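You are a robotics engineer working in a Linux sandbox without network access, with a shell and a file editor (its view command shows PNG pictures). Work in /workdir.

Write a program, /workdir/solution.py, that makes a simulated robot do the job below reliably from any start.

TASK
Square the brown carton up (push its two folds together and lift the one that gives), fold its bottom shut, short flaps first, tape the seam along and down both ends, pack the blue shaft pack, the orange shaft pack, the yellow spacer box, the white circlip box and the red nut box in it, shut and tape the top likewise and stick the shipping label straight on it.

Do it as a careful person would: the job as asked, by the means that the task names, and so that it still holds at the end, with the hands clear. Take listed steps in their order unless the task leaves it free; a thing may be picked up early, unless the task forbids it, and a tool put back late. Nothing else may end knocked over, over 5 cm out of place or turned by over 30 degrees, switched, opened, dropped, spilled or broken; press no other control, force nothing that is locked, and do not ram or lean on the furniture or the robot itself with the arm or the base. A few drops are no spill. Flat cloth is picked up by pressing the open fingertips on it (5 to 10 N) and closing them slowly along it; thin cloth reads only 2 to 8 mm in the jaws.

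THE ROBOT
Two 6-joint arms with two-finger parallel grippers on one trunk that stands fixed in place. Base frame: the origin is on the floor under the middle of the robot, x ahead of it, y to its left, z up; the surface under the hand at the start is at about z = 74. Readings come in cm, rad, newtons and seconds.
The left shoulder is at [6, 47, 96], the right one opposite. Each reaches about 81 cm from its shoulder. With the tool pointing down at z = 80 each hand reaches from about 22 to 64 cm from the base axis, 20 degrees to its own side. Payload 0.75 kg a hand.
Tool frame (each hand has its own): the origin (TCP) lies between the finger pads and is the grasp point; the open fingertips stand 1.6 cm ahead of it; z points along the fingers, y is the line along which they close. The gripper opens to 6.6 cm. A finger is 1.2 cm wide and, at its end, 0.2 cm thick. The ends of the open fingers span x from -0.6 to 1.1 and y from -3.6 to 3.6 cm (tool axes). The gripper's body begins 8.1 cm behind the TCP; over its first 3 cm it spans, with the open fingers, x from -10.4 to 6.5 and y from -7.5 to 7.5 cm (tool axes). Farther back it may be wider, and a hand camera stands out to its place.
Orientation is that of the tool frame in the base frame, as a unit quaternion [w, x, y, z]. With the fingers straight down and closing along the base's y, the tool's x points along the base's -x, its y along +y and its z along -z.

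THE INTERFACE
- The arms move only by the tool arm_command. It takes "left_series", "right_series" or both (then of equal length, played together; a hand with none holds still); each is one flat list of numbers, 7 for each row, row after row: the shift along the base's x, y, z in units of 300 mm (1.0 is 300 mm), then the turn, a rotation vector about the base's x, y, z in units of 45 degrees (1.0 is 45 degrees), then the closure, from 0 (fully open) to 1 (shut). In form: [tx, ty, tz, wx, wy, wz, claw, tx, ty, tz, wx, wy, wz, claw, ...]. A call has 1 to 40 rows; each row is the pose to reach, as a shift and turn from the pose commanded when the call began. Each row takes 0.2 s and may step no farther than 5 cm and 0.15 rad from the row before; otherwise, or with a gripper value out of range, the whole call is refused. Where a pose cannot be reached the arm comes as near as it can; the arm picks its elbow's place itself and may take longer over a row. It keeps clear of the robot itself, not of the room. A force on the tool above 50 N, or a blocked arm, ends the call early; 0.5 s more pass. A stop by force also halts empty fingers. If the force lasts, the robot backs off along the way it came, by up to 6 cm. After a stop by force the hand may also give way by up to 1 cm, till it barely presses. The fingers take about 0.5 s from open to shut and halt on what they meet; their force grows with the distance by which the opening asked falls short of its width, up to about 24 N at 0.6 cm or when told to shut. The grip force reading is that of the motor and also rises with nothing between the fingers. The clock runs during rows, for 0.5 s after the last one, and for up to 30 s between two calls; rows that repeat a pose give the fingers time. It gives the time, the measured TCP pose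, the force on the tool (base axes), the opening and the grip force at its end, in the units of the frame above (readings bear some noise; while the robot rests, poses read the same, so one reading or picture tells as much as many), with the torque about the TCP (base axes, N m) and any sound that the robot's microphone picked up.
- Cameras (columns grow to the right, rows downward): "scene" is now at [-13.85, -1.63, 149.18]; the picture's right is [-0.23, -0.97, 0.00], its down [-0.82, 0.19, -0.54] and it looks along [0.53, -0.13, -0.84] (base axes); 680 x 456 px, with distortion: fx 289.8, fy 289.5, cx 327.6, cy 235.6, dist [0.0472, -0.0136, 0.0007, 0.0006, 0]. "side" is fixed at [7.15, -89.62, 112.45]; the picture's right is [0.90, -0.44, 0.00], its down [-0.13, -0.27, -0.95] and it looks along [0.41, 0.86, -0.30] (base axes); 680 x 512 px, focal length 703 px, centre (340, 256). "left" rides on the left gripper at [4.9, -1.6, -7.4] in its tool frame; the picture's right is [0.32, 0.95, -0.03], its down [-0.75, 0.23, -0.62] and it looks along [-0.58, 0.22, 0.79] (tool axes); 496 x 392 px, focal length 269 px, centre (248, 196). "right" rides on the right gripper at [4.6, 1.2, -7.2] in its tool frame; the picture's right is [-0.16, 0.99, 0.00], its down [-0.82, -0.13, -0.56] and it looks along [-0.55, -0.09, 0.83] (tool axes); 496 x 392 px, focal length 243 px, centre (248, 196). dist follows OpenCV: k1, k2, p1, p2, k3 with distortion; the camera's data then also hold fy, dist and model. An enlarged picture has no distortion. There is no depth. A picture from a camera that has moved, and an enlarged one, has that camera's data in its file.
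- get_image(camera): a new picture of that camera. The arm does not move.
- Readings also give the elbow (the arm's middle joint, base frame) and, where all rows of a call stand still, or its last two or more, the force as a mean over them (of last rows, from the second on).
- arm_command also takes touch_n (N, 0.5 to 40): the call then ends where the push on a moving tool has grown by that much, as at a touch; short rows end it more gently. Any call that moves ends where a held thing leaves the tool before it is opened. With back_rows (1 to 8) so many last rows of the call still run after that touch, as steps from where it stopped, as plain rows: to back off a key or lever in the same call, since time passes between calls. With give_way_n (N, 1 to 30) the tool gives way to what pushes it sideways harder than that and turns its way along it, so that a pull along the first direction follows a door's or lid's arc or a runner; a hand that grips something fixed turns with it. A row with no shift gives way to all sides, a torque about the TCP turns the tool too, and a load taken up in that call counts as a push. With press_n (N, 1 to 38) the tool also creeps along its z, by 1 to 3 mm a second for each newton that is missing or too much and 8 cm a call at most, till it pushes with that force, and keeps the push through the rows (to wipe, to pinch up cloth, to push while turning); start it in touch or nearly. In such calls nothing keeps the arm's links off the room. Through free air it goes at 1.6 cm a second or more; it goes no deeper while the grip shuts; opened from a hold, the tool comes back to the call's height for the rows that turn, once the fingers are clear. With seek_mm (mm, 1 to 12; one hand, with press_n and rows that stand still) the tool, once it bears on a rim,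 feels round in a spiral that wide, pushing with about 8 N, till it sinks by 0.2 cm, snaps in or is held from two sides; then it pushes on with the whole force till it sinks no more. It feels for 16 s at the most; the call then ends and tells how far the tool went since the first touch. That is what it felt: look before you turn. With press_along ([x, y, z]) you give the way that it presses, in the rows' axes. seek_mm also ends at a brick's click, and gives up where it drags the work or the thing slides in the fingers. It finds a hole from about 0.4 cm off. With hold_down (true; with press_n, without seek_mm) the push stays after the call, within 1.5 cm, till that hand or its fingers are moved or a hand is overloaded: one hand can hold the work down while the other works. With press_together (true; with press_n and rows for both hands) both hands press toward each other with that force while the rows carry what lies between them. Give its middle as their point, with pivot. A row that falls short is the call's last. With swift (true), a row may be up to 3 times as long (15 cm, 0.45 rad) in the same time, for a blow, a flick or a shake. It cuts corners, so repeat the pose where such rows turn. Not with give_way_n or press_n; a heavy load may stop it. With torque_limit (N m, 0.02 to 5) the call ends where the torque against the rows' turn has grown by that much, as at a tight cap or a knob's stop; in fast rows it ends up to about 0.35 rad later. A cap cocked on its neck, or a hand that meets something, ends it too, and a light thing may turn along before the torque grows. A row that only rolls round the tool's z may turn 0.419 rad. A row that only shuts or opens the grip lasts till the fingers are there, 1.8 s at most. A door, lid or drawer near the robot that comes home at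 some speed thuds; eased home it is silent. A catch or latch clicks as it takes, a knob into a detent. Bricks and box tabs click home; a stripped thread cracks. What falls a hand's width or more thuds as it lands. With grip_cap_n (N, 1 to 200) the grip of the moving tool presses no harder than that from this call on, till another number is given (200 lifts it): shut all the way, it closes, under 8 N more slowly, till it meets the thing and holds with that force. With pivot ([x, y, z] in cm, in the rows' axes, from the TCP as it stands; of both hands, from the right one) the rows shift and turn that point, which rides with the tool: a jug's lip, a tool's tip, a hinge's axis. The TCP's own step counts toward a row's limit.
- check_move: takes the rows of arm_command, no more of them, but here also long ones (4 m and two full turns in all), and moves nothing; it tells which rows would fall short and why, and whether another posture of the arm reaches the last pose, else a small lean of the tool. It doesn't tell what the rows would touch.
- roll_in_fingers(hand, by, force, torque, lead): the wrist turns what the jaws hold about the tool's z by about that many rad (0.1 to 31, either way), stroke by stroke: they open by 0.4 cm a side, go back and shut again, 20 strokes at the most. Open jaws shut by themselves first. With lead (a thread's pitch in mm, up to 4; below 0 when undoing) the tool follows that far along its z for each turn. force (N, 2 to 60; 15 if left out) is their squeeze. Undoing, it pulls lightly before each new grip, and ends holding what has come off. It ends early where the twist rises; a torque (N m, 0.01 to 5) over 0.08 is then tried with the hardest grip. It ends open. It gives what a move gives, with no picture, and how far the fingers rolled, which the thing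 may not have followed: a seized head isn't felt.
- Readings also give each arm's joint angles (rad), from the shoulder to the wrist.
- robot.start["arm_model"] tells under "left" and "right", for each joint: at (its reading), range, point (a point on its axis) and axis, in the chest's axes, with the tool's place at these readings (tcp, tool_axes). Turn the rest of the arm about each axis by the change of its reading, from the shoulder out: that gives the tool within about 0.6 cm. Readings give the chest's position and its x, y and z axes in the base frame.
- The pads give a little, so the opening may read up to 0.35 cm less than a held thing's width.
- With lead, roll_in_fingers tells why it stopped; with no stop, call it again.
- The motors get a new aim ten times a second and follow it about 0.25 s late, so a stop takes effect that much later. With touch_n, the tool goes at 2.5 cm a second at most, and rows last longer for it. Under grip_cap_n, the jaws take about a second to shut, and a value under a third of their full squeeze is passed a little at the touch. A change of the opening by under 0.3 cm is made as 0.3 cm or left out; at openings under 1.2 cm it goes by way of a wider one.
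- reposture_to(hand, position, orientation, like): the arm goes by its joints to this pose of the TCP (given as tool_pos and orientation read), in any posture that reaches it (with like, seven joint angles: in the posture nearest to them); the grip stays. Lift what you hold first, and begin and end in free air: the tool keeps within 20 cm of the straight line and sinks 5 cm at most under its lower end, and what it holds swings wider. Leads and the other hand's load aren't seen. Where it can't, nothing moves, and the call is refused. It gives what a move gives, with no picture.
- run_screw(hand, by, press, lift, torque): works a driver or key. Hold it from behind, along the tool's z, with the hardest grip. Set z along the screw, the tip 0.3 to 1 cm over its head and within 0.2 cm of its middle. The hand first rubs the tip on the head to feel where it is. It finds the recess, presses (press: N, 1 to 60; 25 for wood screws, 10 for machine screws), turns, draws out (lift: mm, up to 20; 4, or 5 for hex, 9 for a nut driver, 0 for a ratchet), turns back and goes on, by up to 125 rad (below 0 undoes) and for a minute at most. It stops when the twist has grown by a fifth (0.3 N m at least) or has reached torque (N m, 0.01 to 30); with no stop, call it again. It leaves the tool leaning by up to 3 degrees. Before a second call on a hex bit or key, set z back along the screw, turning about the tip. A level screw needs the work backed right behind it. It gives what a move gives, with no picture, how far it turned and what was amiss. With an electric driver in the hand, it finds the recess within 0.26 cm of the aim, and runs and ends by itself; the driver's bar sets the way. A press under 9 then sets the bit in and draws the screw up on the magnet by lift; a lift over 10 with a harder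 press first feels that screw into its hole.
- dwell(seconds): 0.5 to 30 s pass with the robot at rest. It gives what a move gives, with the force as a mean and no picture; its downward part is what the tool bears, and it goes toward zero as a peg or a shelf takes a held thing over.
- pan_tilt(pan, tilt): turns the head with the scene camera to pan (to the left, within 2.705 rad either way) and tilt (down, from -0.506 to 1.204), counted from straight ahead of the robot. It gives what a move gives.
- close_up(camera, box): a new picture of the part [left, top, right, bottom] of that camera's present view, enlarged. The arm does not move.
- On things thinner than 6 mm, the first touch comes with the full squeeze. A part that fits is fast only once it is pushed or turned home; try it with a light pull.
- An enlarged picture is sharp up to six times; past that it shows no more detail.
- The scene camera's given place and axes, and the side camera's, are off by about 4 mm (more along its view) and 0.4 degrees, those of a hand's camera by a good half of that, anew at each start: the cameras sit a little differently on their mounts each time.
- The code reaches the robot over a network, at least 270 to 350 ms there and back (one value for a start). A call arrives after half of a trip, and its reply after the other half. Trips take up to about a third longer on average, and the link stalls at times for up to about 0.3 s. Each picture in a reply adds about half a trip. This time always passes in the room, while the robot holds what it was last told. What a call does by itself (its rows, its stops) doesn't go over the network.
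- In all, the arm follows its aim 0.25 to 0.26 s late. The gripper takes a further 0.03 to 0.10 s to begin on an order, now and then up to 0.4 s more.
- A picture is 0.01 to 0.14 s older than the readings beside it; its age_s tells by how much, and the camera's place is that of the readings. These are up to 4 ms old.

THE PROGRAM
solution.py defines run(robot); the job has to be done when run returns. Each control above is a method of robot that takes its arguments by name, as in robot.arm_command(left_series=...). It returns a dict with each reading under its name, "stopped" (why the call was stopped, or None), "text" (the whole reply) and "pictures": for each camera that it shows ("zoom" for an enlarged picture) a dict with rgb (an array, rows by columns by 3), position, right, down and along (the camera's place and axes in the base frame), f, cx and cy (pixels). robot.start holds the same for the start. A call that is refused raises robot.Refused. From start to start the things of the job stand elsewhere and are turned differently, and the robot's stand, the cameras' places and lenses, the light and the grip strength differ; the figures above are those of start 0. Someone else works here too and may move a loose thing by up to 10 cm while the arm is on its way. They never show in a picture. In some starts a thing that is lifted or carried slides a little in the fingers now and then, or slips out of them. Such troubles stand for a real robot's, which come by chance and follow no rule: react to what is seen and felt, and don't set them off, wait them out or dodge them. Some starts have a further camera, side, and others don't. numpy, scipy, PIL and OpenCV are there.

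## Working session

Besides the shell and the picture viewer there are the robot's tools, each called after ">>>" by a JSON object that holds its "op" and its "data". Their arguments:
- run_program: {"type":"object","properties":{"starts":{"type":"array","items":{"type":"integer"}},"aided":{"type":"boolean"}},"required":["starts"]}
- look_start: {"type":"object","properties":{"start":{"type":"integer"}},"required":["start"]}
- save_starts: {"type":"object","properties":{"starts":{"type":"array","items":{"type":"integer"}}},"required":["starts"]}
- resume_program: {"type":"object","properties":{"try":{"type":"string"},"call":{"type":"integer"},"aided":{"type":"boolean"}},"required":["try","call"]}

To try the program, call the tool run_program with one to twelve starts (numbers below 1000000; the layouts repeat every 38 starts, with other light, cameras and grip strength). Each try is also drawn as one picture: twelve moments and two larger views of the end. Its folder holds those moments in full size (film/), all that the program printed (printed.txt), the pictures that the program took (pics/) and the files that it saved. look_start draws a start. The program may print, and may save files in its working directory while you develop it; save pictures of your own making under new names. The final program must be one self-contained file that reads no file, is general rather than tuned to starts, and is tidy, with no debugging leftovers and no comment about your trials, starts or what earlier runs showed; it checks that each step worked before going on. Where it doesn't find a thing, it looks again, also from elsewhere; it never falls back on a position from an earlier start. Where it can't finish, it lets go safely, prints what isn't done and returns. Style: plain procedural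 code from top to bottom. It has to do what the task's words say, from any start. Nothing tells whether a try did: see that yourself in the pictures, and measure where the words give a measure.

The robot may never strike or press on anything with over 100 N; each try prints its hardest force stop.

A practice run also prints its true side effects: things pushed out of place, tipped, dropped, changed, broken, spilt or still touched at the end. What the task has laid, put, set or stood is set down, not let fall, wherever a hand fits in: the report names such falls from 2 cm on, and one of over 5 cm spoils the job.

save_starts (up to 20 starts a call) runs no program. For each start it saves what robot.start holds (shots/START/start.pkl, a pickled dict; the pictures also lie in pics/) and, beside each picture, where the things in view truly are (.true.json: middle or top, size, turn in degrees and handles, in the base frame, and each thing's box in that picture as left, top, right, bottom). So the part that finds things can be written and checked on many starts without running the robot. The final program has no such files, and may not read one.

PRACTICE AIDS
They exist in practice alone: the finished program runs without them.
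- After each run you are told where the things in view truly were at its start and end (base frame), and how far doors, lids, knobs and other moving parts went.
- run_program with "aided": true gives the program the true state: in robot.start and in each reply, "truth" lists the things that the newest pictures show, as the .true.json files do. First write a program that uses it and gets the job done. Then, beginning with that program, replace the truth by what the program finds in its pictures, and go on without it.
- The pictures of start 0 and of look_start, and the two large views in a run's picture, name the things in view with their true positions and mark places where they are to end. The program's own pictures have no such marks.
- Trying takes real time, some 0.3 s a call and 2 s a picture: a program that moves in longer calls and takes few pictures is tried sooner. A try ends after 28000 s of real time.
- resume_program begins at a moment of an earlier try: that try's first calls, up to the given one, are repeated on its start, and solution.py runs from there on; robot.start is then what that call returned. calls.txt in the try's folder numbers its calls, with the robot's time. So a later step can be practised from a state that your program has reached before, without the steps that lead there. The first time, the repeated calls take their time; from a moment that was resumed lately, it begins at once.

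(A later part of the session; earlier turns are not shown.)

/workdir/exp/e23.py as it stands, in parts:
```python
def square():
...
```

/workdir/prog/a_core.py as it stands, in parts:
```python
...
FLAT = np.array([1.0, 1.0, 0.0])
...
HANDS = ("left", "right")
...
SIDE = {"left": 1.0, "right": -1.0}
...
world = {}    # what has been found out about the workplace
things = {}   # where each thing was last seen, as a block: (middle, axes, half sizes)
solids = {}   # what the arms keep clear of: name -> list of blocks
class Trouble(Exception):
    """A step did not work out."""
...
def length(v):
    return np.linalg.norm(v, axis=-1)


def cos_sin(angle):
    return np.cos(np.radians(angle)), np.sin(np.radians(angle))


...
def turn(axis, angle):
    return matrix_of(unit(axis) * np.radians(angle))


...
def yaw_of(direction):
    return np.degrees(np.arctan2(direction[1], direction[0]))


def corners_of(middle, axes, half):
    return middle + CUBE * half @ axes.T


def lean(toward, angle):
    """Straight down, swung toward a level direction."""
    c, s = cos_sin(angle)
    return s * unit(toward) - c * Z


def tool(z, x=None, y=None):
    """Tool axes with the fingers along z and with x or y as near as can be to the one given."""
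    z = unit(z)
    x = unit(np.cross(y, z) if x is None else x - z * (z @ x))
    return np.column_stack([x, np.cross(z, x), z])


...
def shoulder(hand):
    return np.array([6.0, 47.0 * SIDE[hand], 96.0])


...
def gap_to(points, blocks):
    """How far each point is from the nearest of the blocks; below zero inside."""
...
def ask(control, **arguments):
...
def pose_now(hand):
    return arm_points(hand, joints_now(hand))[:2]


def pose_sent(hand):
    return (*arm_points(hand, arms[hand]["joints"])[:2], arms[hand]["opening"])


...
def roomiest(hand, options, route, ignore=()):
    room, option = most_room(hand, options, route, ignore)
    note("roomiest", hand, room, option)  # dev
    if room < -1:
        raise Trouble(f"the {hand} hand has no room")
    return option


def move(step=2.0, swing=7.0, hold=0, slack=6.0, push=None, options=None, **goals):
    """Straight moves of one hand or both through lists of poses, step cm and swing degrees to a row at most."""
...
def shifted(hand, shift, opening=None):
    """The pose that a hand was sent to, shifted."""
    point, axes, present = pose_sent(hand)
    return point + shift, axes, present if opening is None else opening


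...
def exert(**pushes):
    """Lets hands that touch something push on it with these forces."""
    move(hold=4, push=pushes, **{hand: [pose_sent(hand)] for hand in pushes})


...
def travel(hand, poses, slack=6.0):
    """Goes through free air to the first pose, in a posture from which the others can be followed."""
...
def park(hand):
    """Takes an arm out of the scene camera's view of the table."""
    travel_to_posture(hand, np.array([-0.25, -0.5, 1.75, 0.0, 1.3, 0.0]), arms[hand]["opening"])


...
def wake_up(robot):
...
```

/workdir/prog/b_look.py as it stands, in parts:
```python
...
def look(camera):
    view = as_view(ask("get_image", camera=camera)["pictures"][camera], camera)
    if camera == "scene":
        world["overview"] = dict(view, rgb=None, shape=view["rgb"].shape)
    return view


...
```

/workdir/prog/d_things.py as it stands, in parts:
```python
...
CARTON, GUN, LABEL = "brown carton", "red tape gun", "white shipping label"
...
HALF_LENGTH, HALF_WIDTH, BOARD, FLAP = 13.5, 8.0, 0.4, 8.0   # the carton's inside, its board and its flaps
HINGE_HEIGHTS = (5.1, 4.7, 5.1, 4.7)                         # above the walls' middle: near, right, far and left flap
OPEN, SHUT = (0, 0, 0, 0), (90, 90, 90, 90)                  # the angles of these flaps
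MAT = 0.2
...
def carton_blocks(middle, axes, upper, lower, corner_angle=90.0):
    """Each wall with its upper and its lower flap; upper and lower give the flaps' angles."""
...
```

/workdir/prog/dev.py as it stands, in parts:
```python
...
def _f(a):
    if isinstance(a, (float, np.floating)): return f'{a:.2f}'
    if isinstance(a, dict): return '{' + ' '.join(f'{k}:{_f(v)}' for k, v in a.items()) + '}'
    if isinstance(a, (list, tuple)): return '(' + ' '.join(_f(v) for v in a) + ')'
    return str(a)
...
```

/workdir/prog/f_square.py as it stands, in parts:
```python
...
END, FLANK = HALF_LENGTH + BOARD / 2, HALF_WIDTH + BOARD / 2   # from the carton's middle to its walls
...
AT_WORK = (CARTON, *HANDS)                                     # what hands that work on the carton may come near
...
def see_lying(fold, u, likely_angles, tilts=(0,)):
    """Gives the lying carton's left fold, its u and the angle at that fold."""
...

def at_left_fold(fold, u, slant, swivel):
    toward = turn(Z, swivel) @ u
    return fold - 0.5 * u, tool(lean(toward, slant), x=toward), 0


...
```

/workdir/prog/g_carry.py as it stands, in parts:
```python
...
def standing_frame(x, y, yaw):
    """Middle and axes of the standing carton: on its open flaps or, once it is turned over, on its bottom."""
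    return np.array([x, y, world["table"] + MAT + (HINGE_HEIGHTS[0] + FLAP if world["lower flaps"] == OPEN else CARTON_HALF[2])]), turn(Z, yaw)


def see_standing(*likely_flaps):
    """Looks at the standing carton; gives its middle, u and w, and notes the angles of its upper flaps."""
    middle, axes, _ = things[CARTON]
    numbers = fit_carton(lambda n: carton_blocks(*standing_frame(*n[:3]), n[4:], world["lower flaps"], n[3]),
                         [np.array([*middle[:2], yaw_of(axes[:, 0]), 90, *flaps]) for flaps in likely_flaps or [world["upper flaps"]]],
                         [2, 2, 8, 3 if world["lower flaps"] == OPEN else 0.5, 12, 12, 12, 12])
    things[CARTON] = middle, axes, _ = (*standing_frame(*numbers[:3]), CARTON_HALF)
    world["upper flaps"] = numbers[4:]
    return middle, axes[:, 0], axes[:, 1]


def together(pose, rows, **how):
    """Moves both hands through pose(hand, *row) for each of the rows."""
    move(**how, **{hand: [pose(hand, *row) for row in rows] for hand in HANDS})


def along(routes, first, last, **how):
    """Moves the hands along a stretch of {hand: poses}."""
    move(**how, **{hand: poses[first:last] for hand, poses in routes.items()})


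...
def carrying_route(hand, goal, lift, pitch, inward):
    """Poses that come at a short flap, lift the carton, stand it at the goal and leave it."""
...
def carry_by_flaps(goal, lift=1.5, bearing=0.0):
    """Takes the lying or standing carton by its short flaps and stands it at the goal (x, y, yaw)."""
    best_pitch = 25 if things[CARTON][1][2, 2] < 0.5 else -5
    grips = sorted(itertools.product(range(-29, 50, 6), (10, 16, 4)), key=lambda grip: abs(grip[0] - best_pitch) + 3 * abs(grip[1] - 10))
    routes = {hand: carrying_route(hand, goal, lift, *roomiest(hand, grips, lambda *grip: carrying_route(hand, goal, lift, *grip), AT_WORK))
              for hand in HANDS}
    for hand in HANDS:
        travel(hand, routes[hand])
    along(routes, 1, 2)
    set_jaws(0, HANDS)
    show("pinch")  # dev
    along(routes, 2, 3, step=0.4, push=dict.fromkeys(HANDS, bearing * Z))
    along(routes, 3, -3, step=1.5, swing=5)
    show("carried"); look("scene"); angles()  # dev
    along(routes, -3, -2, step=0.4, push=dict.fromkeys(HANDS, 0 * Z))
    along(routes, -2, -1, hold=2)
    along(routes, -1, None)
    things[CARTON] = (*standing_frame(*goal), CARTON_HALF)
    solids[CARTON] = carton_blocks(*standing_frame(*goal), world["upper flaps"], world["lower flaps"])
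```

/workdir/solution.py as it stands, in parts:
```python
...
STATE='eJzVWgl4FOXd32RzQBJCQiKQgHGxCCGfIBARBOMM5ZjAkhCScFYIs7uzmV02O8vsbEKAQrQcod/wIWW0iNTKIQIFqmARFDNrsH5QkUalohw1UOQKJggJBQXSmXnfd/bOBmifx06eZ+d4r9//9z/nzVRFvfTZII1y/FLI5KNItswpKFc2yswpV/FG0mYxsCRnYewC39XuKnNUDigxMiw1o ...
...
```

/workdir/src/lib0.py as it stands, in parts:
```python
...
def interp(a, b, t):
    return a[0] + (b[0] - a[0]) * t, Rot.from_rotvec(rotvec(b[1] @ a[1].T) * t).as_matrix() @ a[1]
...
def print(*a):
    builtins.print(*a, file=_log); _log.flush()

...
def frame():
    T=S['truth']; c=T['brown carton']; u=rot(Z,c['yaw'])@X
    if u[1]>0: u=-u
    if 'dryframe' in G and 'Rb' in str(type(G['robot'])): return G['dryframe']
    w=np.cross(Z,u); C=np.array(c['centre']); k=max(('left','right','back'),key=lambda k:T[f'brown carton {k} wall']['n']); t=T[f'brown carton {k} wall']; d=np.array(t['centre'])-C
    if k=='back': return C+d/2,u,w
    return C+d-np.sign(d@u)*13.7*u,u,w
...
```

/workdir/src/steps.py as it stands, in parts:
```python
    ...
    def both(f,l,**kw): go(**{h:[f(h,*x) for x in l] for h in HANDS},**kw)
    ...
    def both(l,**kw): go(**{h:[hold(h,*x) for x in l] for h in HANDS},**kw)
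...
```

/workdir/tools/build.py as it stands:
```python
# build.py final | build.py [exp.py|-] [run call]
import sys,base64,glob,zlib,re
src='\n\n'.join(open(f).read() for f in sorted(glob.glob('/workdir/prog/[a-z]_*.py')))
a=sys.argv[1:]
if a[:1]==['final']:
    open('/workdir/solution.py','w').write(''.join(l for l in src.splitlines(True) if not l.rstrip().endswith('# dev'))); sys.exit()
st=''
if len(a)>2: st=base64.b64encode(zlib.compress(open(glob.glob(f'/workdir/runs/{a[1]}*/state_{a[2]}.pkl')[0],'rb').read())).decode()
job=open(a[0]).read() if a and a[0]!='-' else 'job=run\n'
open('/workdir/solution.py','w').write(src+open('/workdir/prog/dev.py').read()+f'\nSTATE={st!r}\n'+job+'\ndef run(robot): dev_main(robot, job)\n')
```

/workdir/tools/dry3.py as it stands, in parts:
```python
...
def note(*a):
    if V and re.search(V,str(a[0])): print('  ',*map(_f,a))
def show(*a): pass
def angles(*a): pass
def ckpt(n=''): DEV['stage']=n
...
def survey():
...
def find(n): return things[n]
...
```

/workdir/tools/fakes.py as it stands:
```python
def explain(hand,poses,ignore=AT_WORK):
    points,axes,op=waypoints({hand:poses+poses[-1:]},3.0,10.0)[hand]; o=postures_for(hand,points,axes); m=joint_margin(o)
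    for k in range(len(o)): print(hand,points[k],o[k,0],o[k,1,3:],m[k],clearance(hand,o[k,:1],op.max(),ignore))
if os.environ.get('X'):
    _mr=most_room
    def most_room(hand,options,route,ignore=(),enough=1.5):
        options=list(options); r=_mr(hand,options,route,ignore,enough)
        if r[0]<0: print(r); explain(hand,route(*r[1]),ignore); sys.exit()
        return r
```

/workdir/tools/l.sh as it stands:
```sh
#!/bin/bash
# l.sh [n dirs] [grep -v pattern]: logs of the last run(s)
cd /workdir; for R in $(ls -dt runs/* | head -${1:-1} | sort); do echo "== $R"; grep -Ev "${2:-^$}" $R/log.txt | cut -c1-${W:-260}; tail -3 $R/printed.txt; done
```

```bash
cd /workdir && python3 - <<'E'
p='/workdir/tools/build.py'; s=open(p).read()
s=s.replace("glob.glob(f'/workdir/runs/{a[1]}*/state_{a[2]}.pkl')[0]","sorted(glob.glob(f'/workdir/runs/{a[1]}*/state_{a[2]}.pkl'),key=len)[0]"); open(p,'w').write(s)
p='/workdir/prog/f_square.py'; s=open(p).read()
a=s.index('def at_left_fold')
s=s[:a]+'''def slanted(tip, toward, slant, swivel, opening=0.0):
    """A pose whose fingers lean toward a level direction, swivelled about Z, with the camera on that side."""
    toward = turn(Z, swivel) @ toward
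    return tip, tool(lean(toward, slant), x=toward), opening


def slants_and_swivels(slants):
    return sorted(itertools.product(slants, (0, 20, -20, 40)), key=lambda pair: abs(pair[0] - slants[0]) + abs(pair[1]) / 2)


def raise_fold(fold, u, angle, left_depth, right_depth):
    """Pushes the folds together and lifts the right one upright. Gives the left fold's new place, or None if it did not give.

    The carton opens only if both fingertips push close to the creases, which the depths under these aim at.
    """
    others = [block for name in solids if name != CARTON for block in solids[name]]
    overhang = np.array([fold + out * (Z - u) + side * np.cross(Z, u) for out in range(12) for side in range(-13, 14, 2)])
    slide = next((way for way in (0, 2, 4) if gap_to(overhang + way * u, others).min() > 1.5), 6)

    def stop(way, up, turned):
        return slanted(fold + (way - 0.7) * u + (up - left_depth) * Z, u, *turned)

    def lifter(way, up, angle, slant):
        c, s = cos_sin(angle)
        tip = fold + (way + 2 * HALF_LENGTH + 2 * HALF_WIDTH * c + 0.3 + 0.5 * s) * u + (up + 2 * HALF_WIDTH * s - right_depth - 0.4 * s) * Z
        return slanted(tip, -u, np.interp(angle, [24, 90], [slant, 22]), 0, 3.3)

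    near_work = (*AT_WORK, "table")
    turned = roomiest("left", slants_and_swivels((20, 16, 25, 30, 36)),
                      lambda *turned: [stop(way, up, turned) for way, up in ((-1, 6), (-1, 0), (slide, 1), (slide - 3, 6))], near_work)
    slant, = roomiest("right", [(22,), (18,), (14,), (10,)], lambda slant: [lifter(1.5, up, angle, slant) for up in (6, 0)], near_work)
    travel("left", [stop(-1, 6, turned), stop(slide, 0, turned)])
    travel("right", [lifter(1.5, 6, angle, slant), lifter(0, 0, angle, slant), lifter(slide, 0, 90, slant)])
    move(left=[stop(-1, 2, turned)], right=[lifter(1.5, 2, angle, slant)])
    if length(see_lying(fold, u, [angle])[0] - fold) > 0.6:
        return None
    move(step=0.6, left=[stop(way, 0, turned) for way in (-0.5, 0, 0)], right=[lifter(way, 0, angle, slant) for way in (1.4, 0.9, -0.1)])
    for force in (15, 23, 30):
        exert(left=force * u, right=-force * u)
        note("push", force, pose_now("left")[0][2] - fold[2], pose_now("right")[0][2] - fold[2] - 0.56)  # dev
        if sum((pose_now(hand)[0] - pose_sent(hand)[0]) @ u * SIDE[hand] for hand in HANDS) > 1.8:
            break
        move(step=0.5, right=[lifter(0, 0, angle + 14, slant)])
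        if see_lying(fold, u, angle + np.array([14, 0, 7, 22]), (0, 5))[2] > angle + 7:
            move(step=1, push={"left": 4 * u, "right": -4 * u}, left=[stop(0, 0, turned)], right=[lifter(0, 0, angle + 22, slant)])
            move(step=1, push={"left": 2 * u, "right": -2 * u}, left=[stop(0, 0, turned)],
                 right=[lifter(0, 0, rising, slant) for rising in np.linspace(angle + 28, 88, 10)])
            move(step=1, left=[stop(way, 1.2, turned) for way in (0, slide)], right=[lifter(way, 0, 88, slant) for way in (0, slide)])
            move(push={"left": 0 * u}, left=[stop(slide - 1.5, 2, turned), stop(slide - 3, 6, turned)])
            return fold + slide * u
    move(step=0.5, push=dict.fromkeys(HANDS, 0 * u), left=[stop(0, 0, turned)], right=[lifter(0, 0, angle + 3, slant)])
    move(left=[stop(-1, up, turned) for up in (1, 6)], right=[lifter(1.5, up, angle, slant) for up in (1, 6)])
    return None


def fold_past_upright(fold, u, angle):
    """Presses on the upper wall and draws it as far to the left as it goes, so that the creases set."""
    def on_top(angle, up, slant, swivel):
        c, s = cos_sin(angle)
        return slanted(fold + (4 + 2 * HALF_WIDTH * c) * u + (2 * HALF_WIDTH * s + BOARD + 0.3 + up) * Z, -u, -slant, swivel, 5)

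    turned = roomiest("left", slants_and_swivels((18, 26, 34, 42, 50)),
                      lambda *turned: [on_top(*row, *turned) for row in ((min(angle, 90), 4), (angle, 0), (135, 0))], AT_WORK)
    travel("left", [on_top(angle, 4, *turned), on_top(135, 0, *turned)])
    move(step=1, left=[on_top(angle, 0, *turned)])
    exert(left=-9 * Z)
    move(push={"right": 0 * Z}, right=[shifted("right", 4 * u + Z)])
    move(step=0.8, left=[on_top(leaning, 0, *turned) for leaning in np.linspace(angle, 135, 10)])
    ask("dwell", seconds=25)
    see_lying(fold, u, (135,)); show("over", ["left"])  # dev
    move(step=0.8, push={"left": -3 * Z}, left=[on_top(leaning, 0, *turned) for leaning in np.linspace(130, 90, 9)])
    move(step=1, push={"left": 0 * Z}, left=[on_top(90, 4, *turned)])


def square_up():
    """Opens the flat carton, and folds it on past upright until it stays square."""
    middle, axes, _ = find(CARTON)
    fold, u, angle = (middle - 21.5 * axes[:, 0]) * FLAT + (world["table"] + MAT + BOARD) * Z, axes[:, 0], 2.0
    for depths in ((0.5, 0.35), (0.5, 0.5), (0.35, 0.15), (0.7, 0.6), (0.2, 0.3), (0.5, 0.0), (0.7, 0.8)):
        opened = fold if angle > 70 else raise_fold(fold, u, angle, *depths)
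        if opened is not None:
            fold, u, angle = see_lying(opened, u, (88, 60, 2))
            if angle > 70:
                fold_past_upright(fold, u, angle)
        for hand in HANDS:
            park(hand)
        fold, u, angle = see_lying(fold, u, (90, 60, 2, 30, 75, 105))
        if abs(angle - 90) < 6:
            return
    raise Trouble("the carton does not stay square")
'''
open(p,'w').write(s)
p='/workdir/prog/g_carry.py'; s=open(p).read()
s=s.replace("n[4:], world[\"lower flaps\"], n[3])","np.minimum(n[4:], 92), world[\"lower flaps\"], n[3])").replace('world["upper flaps"] = numbers[4:]','world["upper flaps"] = np.minimum(numbers[4:], 90)')
open(p,'w').write(s)
E
cat > prog/h_shut.py <<'E'
# ------------------------------------------------------------------ folding the flaps

def on_carton(tip, fingers, opening):
    """A pose that is given in the carton's own frame."""
    middle, axes, _ = things[CARTON]
    return middle + axes @ tip, axes @ fingers, opening


def behind_left_flap(angle, back=0.0, up=0.0):
    """The left hand's pose with its fingertips on the outside of the left flap, clear of the near flap's way."""
    tip = [-END - back, 3, HINGE_HEIGHTS[3] + up] + turn(Y, angle) @ [-0.7, 0, 4.5]
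    return on_carton(tip, tool(lean(X, 50), x=-Z), 0)


def astride_near_flap(roll, opening, up, back=0.0, aside=3.2):
    """The right hand's pose with one finger outside the near flap and the other, whose place is given, over the right flap."""
    fingers = turn(Y, 62) @ turn(Z, roll) @ tool(-Z, x=X)
    return on_carton([END - 4 + back, -aside, HINGE_HEIGHTS[1] + up] + opening / 2 * fingers[:, 1], fingers, opening)


def on_long_flap(hand, side, angle, opening, up=0.0):
    """A pose with one fingertip on the outside of the far (side 1) or near (-1) flap, and the other inward of it."""
    fingertip = [-SIDE[hand] * 8.5, side * FLANK, HINGE_HEIGHTS[0] + 0.4 + up] + turn(X, side * angle) @ [0, side * 0.3, 5.7]
    return on_carton(fingertip - side * opening / 2 * Y, tool(lean(SIDE[hand] * X, 45), x=-Z), opening)


def fold_near_flap_over_short_ones():
    """Folds both short flaps in and the near flap over them; the left hand stays on the near flap."""
    aside = 5 - 6 * np.tan(np.radians(np.clip(world["upper flaps"][0], -25, 10)))
    routes = {"left": [behind_left_flap(-20, 3), behind_left_flap(-20, 1)] + [behind_left_flap(angle) for angle in (0, 22, 45, 70, 97)],
              "right": [astride_near_flap(15, 6.6, up, back, aside) for up, back in ((4, 9.5), (4, 7.5), (4, 4.7), (4, 3), (3.6, 1.3), (2.2, 0))]
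              + [astride_near_flap(roll, 6.6, -0.8, 0, np.interp(roll, [15, 45], [4.5, 3.2])) for roll in (15, 30, 45, 60, 75)]}
    for hand in HANDS:
        travel(hand, routes[hand])
    before = things[CARTON]
    see_standing()
    along(routes, 1, 7, step=0.8)
    show("shorts"); look("scene"); angles()  # dev
    move(step=1, right=routes["right"][7:])
    move(step=0.3, hold=1, right=[astride_near_flap(75, 2.8, -0.8)])
    move(step=1.2, left=[behind_left_flap(97, 1, 1.2), behind_left_flap(97, 7, 3)])
    show("forked", ["right"])  # dev
    see_standing((68, 88, world["upper flaps"][2], 88), (5, 80, world["upper flaps"][2], 50))
    route = [on_long_flap("left", -1, angle, 0, up) for angle, up in ((55, 4), (55, 0), (67, 0), (78, 0), (90, 0))]
    travel("left", route)
    move(left=route[1:2])
    move(step=0.4, hold=1, right=[astride_near_flap(75, 5, -0.3)])
    move(step=1, right=[astride_near_flap(75, 5, up, back) for up, back in ((0.4, 0), (0.6, 4), (1.0, 8))])
    look("scene"); angles("out")  # dev
    move(step=0.6, left=route[2:])
    exert(left=-10 * Z)


def fold_far_flap():
    """Folds the far flap down beside the near one; the left hand stays and holds both."""
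    start = world["upper flaps"][2]
    route = [on_long_flap("right", 1, start - 22, 5, 5)] + [on_long_flap("right", 1, angle, 5) for angle in np.linspace(start - 22, 90, 9)]
    travel("right", route)
    move(step=1, right=route[1:])
    exert(right=-10 * Z)
    see_standing(SHUT, (90, 90, start, 90))
    move(step=0.7, push={"left": 0 * Z}, left=[shifted("left", 1.5 * Z)])
    move(step=0.7, left=[on_long_flap("left", -1, 90, 5, up) for up in (1.5, 1.5, 1.5, 0)])
    exert(left=-10 * Z)
    move(step=1, push={"right": 0 * Z}, right=[shifted("right", 4 * Z)])


def fold_shut():
    """Folds the short flaps in and the long ones over them. The left hand stays and holds these down."""
    see_standing()
    fold_near_flap_over_short_ones()
    see_standing((90, 90, world["upper flaps"][2], 90), (35, 85, world["upper flaps"][2], 85))
    fold_far_flap()
    park("right")
    see_standing(SHUT, (45, 90, 90, 90), (90, 90, 45, 90))
    show("held", ["left"])  # dev
E
cat > exp/f6.py <<'E'
def job(robot):
    if not STATE: wake_up(robot); survey(); ckpt('surveyed')
    square_up(); ckpt('square')
    P, W = np.array([35, -4, -90]), np.array([39, -15, -60])
    carry_by_flaps(P); see_standing(); ckpt('up')
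    carry_by_flaps(W, 0.8); see_standing(); ckpt('W')
    fold_shut()
E
cat > /tmp/t.py <<'E'
exec(open('/workdir/tools/env.py').read())
things[CARTON]=(np.zeros(3),np.eye(3),0)
for r in (15,75): print(astride_near_flap(r,6.6,0))
E
python3 /tmp/t.py; V='UNREACH|no way' python3 tools/dry3.py exp/f6.py 20 2 15 23 21 2>&1 | cut -c1-250
```

```text
(array([10.1 , -6.39,  3.95]), array([[ 0.45,  0.12, -0.88],
       [ 0.26, -0.97,  0.  ],
       [-0.85, -0.23, -0.47]]), 6.6)
(array([11.2 , -4.05,  1.89]), array([[ 0.12,  0.45, -0.88],
       [ 0.97, -0.26,  0.  ],
       [-0.23, -0.85, -0.47]]), 6.6)
20 ok 189 70 1.6
2 ok 178 68 1.6
   UNREACHABLE right now [ 0.33  0.17  1.42  0.21  1.42 -0.2 ] worst 13 17 [ 40.32 -26.99  89.58] [0.08 0.54 1.72 0.92 1.57 2.87] [ 0.08  0.54  1.72 -2.22 -1.57 -0.27] first [-0.12  0.46  1.58  0.82  1.83 -2.58] last [0.08 0.56 1.68 0.92 1.57 2.62]
15 TROUBLE the right arm does not reach ['job:7', 'fold_shut:71', 'fold_near_flap_over_short_ones:34', 'travel:501']
23 ok 180 68 2.8
21 ok 179 69 1.5
```

```bash
cd /workdir && python3 - <<'E'
p='/workdir/prog/h_shut.py'; s=open(p).read()
s=s.replace("turn(Z, roll) @ tool(-Z, x=X)","turn(Z, -roll) @ tool(-Z, x=X)")
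a=s.index('def fold_near_flap_over_short_ones'); b=s.index('    along(routes, 1, 7')
s=s[:a]+'''def short_flap_routes():
    aside = 5 - 6 * np.tan(np.radians(np.clip(world["upper flaps"][0], -25, 10)))
    return {"left": [behind_left_flap(-20, 3), behind_left_flap(-20, 1)] + [behind_left_flap(angle) for angle in (0, 22, 45, 70, 97)],
            "right": [astride_near_flap(15, 6.6, up, back, aside) for up, back in ((4, 9.5), (4, 7.5), (4, 4.7), (4, 3), (3.6, 1.3), (2.2, 0))]
            + [astride_near_flap(roll, 6.6, -0.8, 0, np.interp(roll, [15, 45], [4.5, 3.2])) for roll in (15, 30, 45, 60, 75)]}


def fold_near_flap_over_short_ones():
    """Folds both short flaps in and the near flap over them; the left hand stays on the near flap."""
    routes = come_to_carton(short_flap_routes)
'''+s[b:]
open(p,'w').write(s)
p='/workdir/prog/g_carry.py'; s=open(p).read()
a=s.index('def together'); b=s.index('def along')
s=s[:a]+'''def come_to_carton(plan):
    """Takes hands to the start of the routes that plan() gives as {hand: poses}; anew if the carton was moved meanwhile."""
    for _ in range(4):
        routes, (middle, axes, half) = plan(), things[CARTON]
        for hand in routes:
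            travel(hand, routes[hand])
        if axes[2, 2] > 0.5:
            see_standing()
        else:
            see_lying(middle - HALF_LENGTH * axes[:, 0], axes[:, 0], [90])
        if length(corners_of(*things[CARTON]) - corners_of(middle, axes, half)).max() < 0.8:
            return routes
    raise Trouble("the carton does not keep still")


'''+s[b:]
a=s.index('    routes = {hand: carrying_route('); b=s.index('    along(routes, 1, 2)')
s=s[:a]+'''
    def route_of(hand):
        return carrying_route(hand, goal, lift, *roomiest(hand, grips, lambda *grip: carrying_route(hand, goal, lift, *grip), AT_WORK))

    routes = come_to_carton(lambda: {hand: route_of(hand) for hand in HANDS})
'''+s[b:]
open(p,'w').write(s)
E
V='UNREACH|no way' python3 tools/dry3.py exp/f6.py 20 2 15 23 21 2>&1 | cut -c1-250; python3 tools/build.py exp/f6.py 065_start15 137
cat > /tmp/gun.py <<'E'
def job(robot):
    wake_up(robot); survey()
    if GUN not in things: print('no gun'); return
    solids[CARTON]=carton_blocks(*standing_frame(39,-15,-60),SHUT,OPEN)
    m,ax,_=things[GUN]; out=[]
    for sx in (1,-1):
        def route(slant,twist):
            f=turn(X,twist)@tool(lean(X,slant),x=sx*X)
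            return [(m+ax@[-3.4,-1.8,-2.1+up],ax@f,5.5) for up in (12,0)]
        out.append(most_room('right',[(s,t) for s in (33,27,20) for t in (0,4,-4)],route,(GUN,'table')))
    print(m[:2],round(yaw_of(ax[:,0])),round(yaw_of(m-shoulder('right'))),_f(out),end=' ')
E
python3 tools/dry3.py /tmp/gun.py all | cut -c1-100
```

```text
20 ok 172 68 1.5
2 ok 172 68 1.5
15 ok 167 68 1.6
23 ok 173 68 2.6
21 ok 171 68 1.4
no gun
0 ok 8 5 0.1
no gun
1 ok 8 5 0.1
no gun
2 ok 8 5 0.1
no gun
3 ok 7 5 0.1
no gun
4 ok 8 5 0.1
no gun
5 ok 6 5 0.1
no gun
6 ok 7 5 0.1
no gun
7 ok 7 5 0.1
no gun
8 ok 8 5 0.1
no gun
9 ok 7 5 0.1
no gun
10 ok 7 5 0.1
no gun
11 ok 8 5 0.1
no gun
12 ok 7 5 0.1
no gun
13 ok 7 5 0.1
no gun
14 ok 7 5 0.1
no gun
15 ok 6 5 0.1
no gun
16 ok 8 5 0.1
no gun
17 ok 8 5 0.1
no gun
18 ok 7 5 0.1
no gun
19 ok 7 5 0.1
no gun
20 ok 8 5 0.1
no gun
21 ok 7 5 0.1
no gun
22 ok 8 5 0.1
no gun
23 ok 7 5 0.1
no gun
24 ok 8 5 0.1
no gun
25 ok 8 5 0.1
no gun
26 ok 7 5 0.1
no gun
27 ok 7 5 0.1
no gun
28 ok 8 5 0.1
no gun
29 ok 8 5 0.1
no gun
30 ok 7 5 0.1
no gun
31 ok 7 5 0.1
no gun
32 ok 7 5 0.1
no gun
33 ok 7 5 0.1
no gun
34 ok 7 5 0.1
no gun
35 ok 8 5 0.1
no gun
36 ok 8 5 0.1
no gun
37 ok 8 5 0.1
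```

>>> {"op": "resume_program", "data": {"try": "065_start15", "call": 137, "aided": true}}

```text
start 15: the program ran to its end; ended at 426 s after 71 calls; force stops 0; side effects: none; picture: runs/067_start15/film.png
truly, at the start (base frame, cm): brown carton middle [46.7, -3.0, 75.3], turned -86.0 degrees; blue shaft pack middle [66.7, 12.0, 76.3], turned 95.0 degrees; brown carton inside top [42.3, -3.4, 83.5], turned -86.0 degrees; orange shaft pack middle [69.5, -18.8, 76.3], turned -72.0 degrees; yellow spacer box middle [37.2, 23.6, 76.7], turned 82.0 degrees; white circlip box middle [46.9, 34.8, 76.7], turned -90.0 degrees; red nut box middle [47.1, 20.9, 76.7], turned -145.0 degrees; shipping label middle [58.6, 33.3, 82.4], turned -98.0 degrees; brown carton back bottom flap middle [38.8, -19.7, 76.3], turned to 0.0 degrees (shut 90.0, open 0.0); brown carton front bottom flap middle [37.6, -3.7, 75.3], turned to 0.0 degrees (shut 90.0, open 0.0); brown carton left bottom flap middle [37.6, 1.8, 76.0], turned to 0.0 degrees (shut 90.0, open 0.0); brown carton right bottom flap middle [39.6, -25.1, 75.6], turned to -0.0 degrees (shut 90.0, open 0.0); brown carton back wall middle [47.9, -19.0, 76.3], turned to 178.0 degrees (shut 90.0, open 0.0); brown carton left wall middle [46.3, 2.5, 76.0], turned to 2.0 degrees (shut 90.0, open 0.0); label feeder middle [61.2, 32.9, 78.7], turned -98.0 degrees; brown carton right wall middle [48.3, -24.5, 75.6], turned to 2.0 degrees (shut 90.0, open 0.0)
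truly, at the end (base frame, cm): brown carton middle [46.1, 4.6, 75.3], turned -88.0 degrees; blue shaft pack middle [66.7, 12.0, 76.3], turned 95.0 degrees; brown carton inside top [41.7, 4.4, 83.5], turned -88.0 degrees; orange shaft pack middle [69.5, -18.8, 76.3], turned -72.0 degrees; yellow spacer box middle [37.2, 23.6, 76.7], turned 82.0 degrees; white circlip box middle [46.9, 34.8, 76.7], turned -90.0 degrees; red nut box middle [47.0, 23.4, 76.7], turned -159.0 degrees; shipping label middle [58.6, 33.3, 82.4], turned -98.0 degrees
truly, parts that move: brown carton back bottom flap turns from 90 (shut) to 0 (open) degrees: 0 at the start, 0 to 0.3 on the way, 0.3 at the end; brown carton front bottom flap turns from 90 (shut) to 0 (open) degrees: 0 at the start, 0 to 0.2 on the way, 0.2 at the end; brown carton left bottom flap turns from 90 (shut) to 0 (open) degrees: 0 at the start, 0 to 0 on the way, -0 at the end; brown carton right bottom flap turns from 90 (shut) to 0 (open) degrees: -0 at the start, -0.1 to 0.1 on the way, 0.1 at the end; brown carton back wall turns from 90 (shut) to 0 (open) degrees: 178 at the start, 87.9 to 178 on the way, 150.7 at the end; brown carton left wall turns from 90 (shut) to 0 (open) degrees: 2 at the start, 2 to 92.1 on the way, 61.6 at the end; brown carton right wall turns from 90 (shut) to 0 (open) degrees: 2 at the start, 2 to 92.1 on the way, 29.3 at the end; brown carton left top flap turns from 90 (shut) to 0 (open) degrees: 0 at the start, -0.1 to 0 on the way, -0.1 at the end
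```

```bash
cd /workdir; W=170 tools/l.sh 1 'spotted|pinch|carried'
```

```text
== runs/067_start15
138 roomiest left 1.91 (20 0)
138 roomiest right 3.07 (22)
142 carton fit [ 46.1   10.09 -86.36   2.06   0.19] 1.00 0.97
142  carton (46.90 -3.30 75.30) -86.00 0  {backwall:178.0 leftwall:2.0 rightwall:2.0}
144 push 15 -0.19 -0.69
146 carton fit [ 46.29  10.2  -86.51   2.47   5.41] 1.00 0.91
146  carton (47.00 -3.10 76.60) -86.00 5  {backwall:178.0 leftwall:2.0 rightwall:2.0}
147 push 23 -0.18 3.63
149 carton fit [ 46.27  10.24 -86.39   3.29   5.87] 0.99 0.90
149  carton (47.00 -3.10 76.80) -86.00 6  {backwall:178.0 leftwall:2.0 rightwall:2.0}
150 push 30 -0.18 3.61
152 carton fit [ 46.27  10.24 -86.36   3.32   5.83] 0.99 0.90
152  carton (47.00 -3.10 76.80) -86.00 6  {backwall:178.0 leftwall:2.0 rightwall:2.0}
157 carton fit [ 46.25  10.07 -86.73   2.     0.22] 1.00 1.00
157  carton (46.90 -3.30 75.30) -86.00 0  {}
157 roomiest left 1.89 (20 0)
157 roomiest right 2.96 (22)
161 carton fit [ 46.23  10.09 -86.7    2.03   0.2 ] 1.00 0.99
161  carton (46.90 -3.30 75.30) -86.00 0  {backwall:178.0 leftwall:2.0 rightwall:2.0}
163 push 15 -0.18 -0.63
165 carton fit [ 46.41  10.3  -87.43   3.11   5.05] 1.00 0.91
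165  carton (46.90 -3.10 76.60) -87.00 5  {backwall:178.0 leftwall:2.0 rightwall:2.0}
166 push 23 -0.18 3.34
168 carton fit [ 46.4   10.3  -87.3    3.25   5.19] 1.00 0.91
168  carton (46.90 -3.00 76.60) -87.00 5  {backwall:178.0 leftwall:2.0 rightwall:2.0}
169 push 30 -0.18 3.44
171 carton fit [ 46.39  10.3  -87.25   3.46   5.65] 0.98 0.90
171  carton (46.90 -3.00 76.70) -87.00 6  {backwall:178.0 leftwall:2.0 rightwall:2.0}
176 carton fit [ 46.39  10.19 -87.44   1.95   0.22] 1.00 1.00
176  carton (46.90 -3.20 75.30) -87.00 0  {}
176 roomiest left 1.79 (20 0)
176 roomiest right 3.34 (22)
180 carton fit [ 46.37  10.19 -87.41   1.96   0.21] 1.00 1.00
180  carton (46.90 -3.20 75.30) -87.00 0  {backwall:178.0 leftwall:2.0 rightwall:2.0}
182 push 15 -0.21 -0.31
184 carton fit [ 46.66  10.27 -87.86  16.62  -0.07] 0.99 0.91
184  carton (47.00 -3.10 75.30) -88.00 0  {backwall:163.7 leftwall:16.3 rightwall:16.3}
189 carton fit [ 45.75  14.18 -87.82  29.65   0.21] 0.90 0.84
189  carton (46.20 0.80 75.30) -87.00 0  {backwall:150.7 leftwall:29.3 rightwall:29.3}
192 carton fit [ 45.74  14.18 -87.67  29.27   0.1 ] 0.95 0.95
192  carton (46.20 0.80 75.30) -87.00 0  {}
192 roomiest left -0.53 (16 0)
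192 roomiest right 9.57 (22)
196 carton fit [ 45.73  14.19 -87.66  29.25   0.09] 1.00 0.97
196  carton (46.20 0.80 75.30) -87.00 0  {backwall:150.7 leftwall:29.3 rightwall:29.3}
198 push 15 -0.42 6.50
200 carton fit [ 45.88  13.39 -87.71  52.58  -0.16] 0.99 0.91
200  carton (46.10 0.10 75.50) -87.00 1  {backwall:127.5 leftwall:52.5 rightwall:52.5}
205 carton fit [ 45.89  15.26 -88.07  62.36   5.37] 0.98 0.86
205  carton (46.30 2.00 76.50) -88.00 6  {backwall:118.4 leftwall:61.6 rightwall:61.6}
208 carton fit [ 45.78  17.99 -87.93  29.11   0.16] 0.95 0.95
208  carton (46.10 4.60 75.30) -88.00 0  {}
208 roomiest left -1.63 (16 0)
208 CRASH Trouble the left hand has no room (job:1374 square_up:1137 raise_fold:1086 roomiest:419)
208 CKPT end t 425.80 cpu 8.65
```

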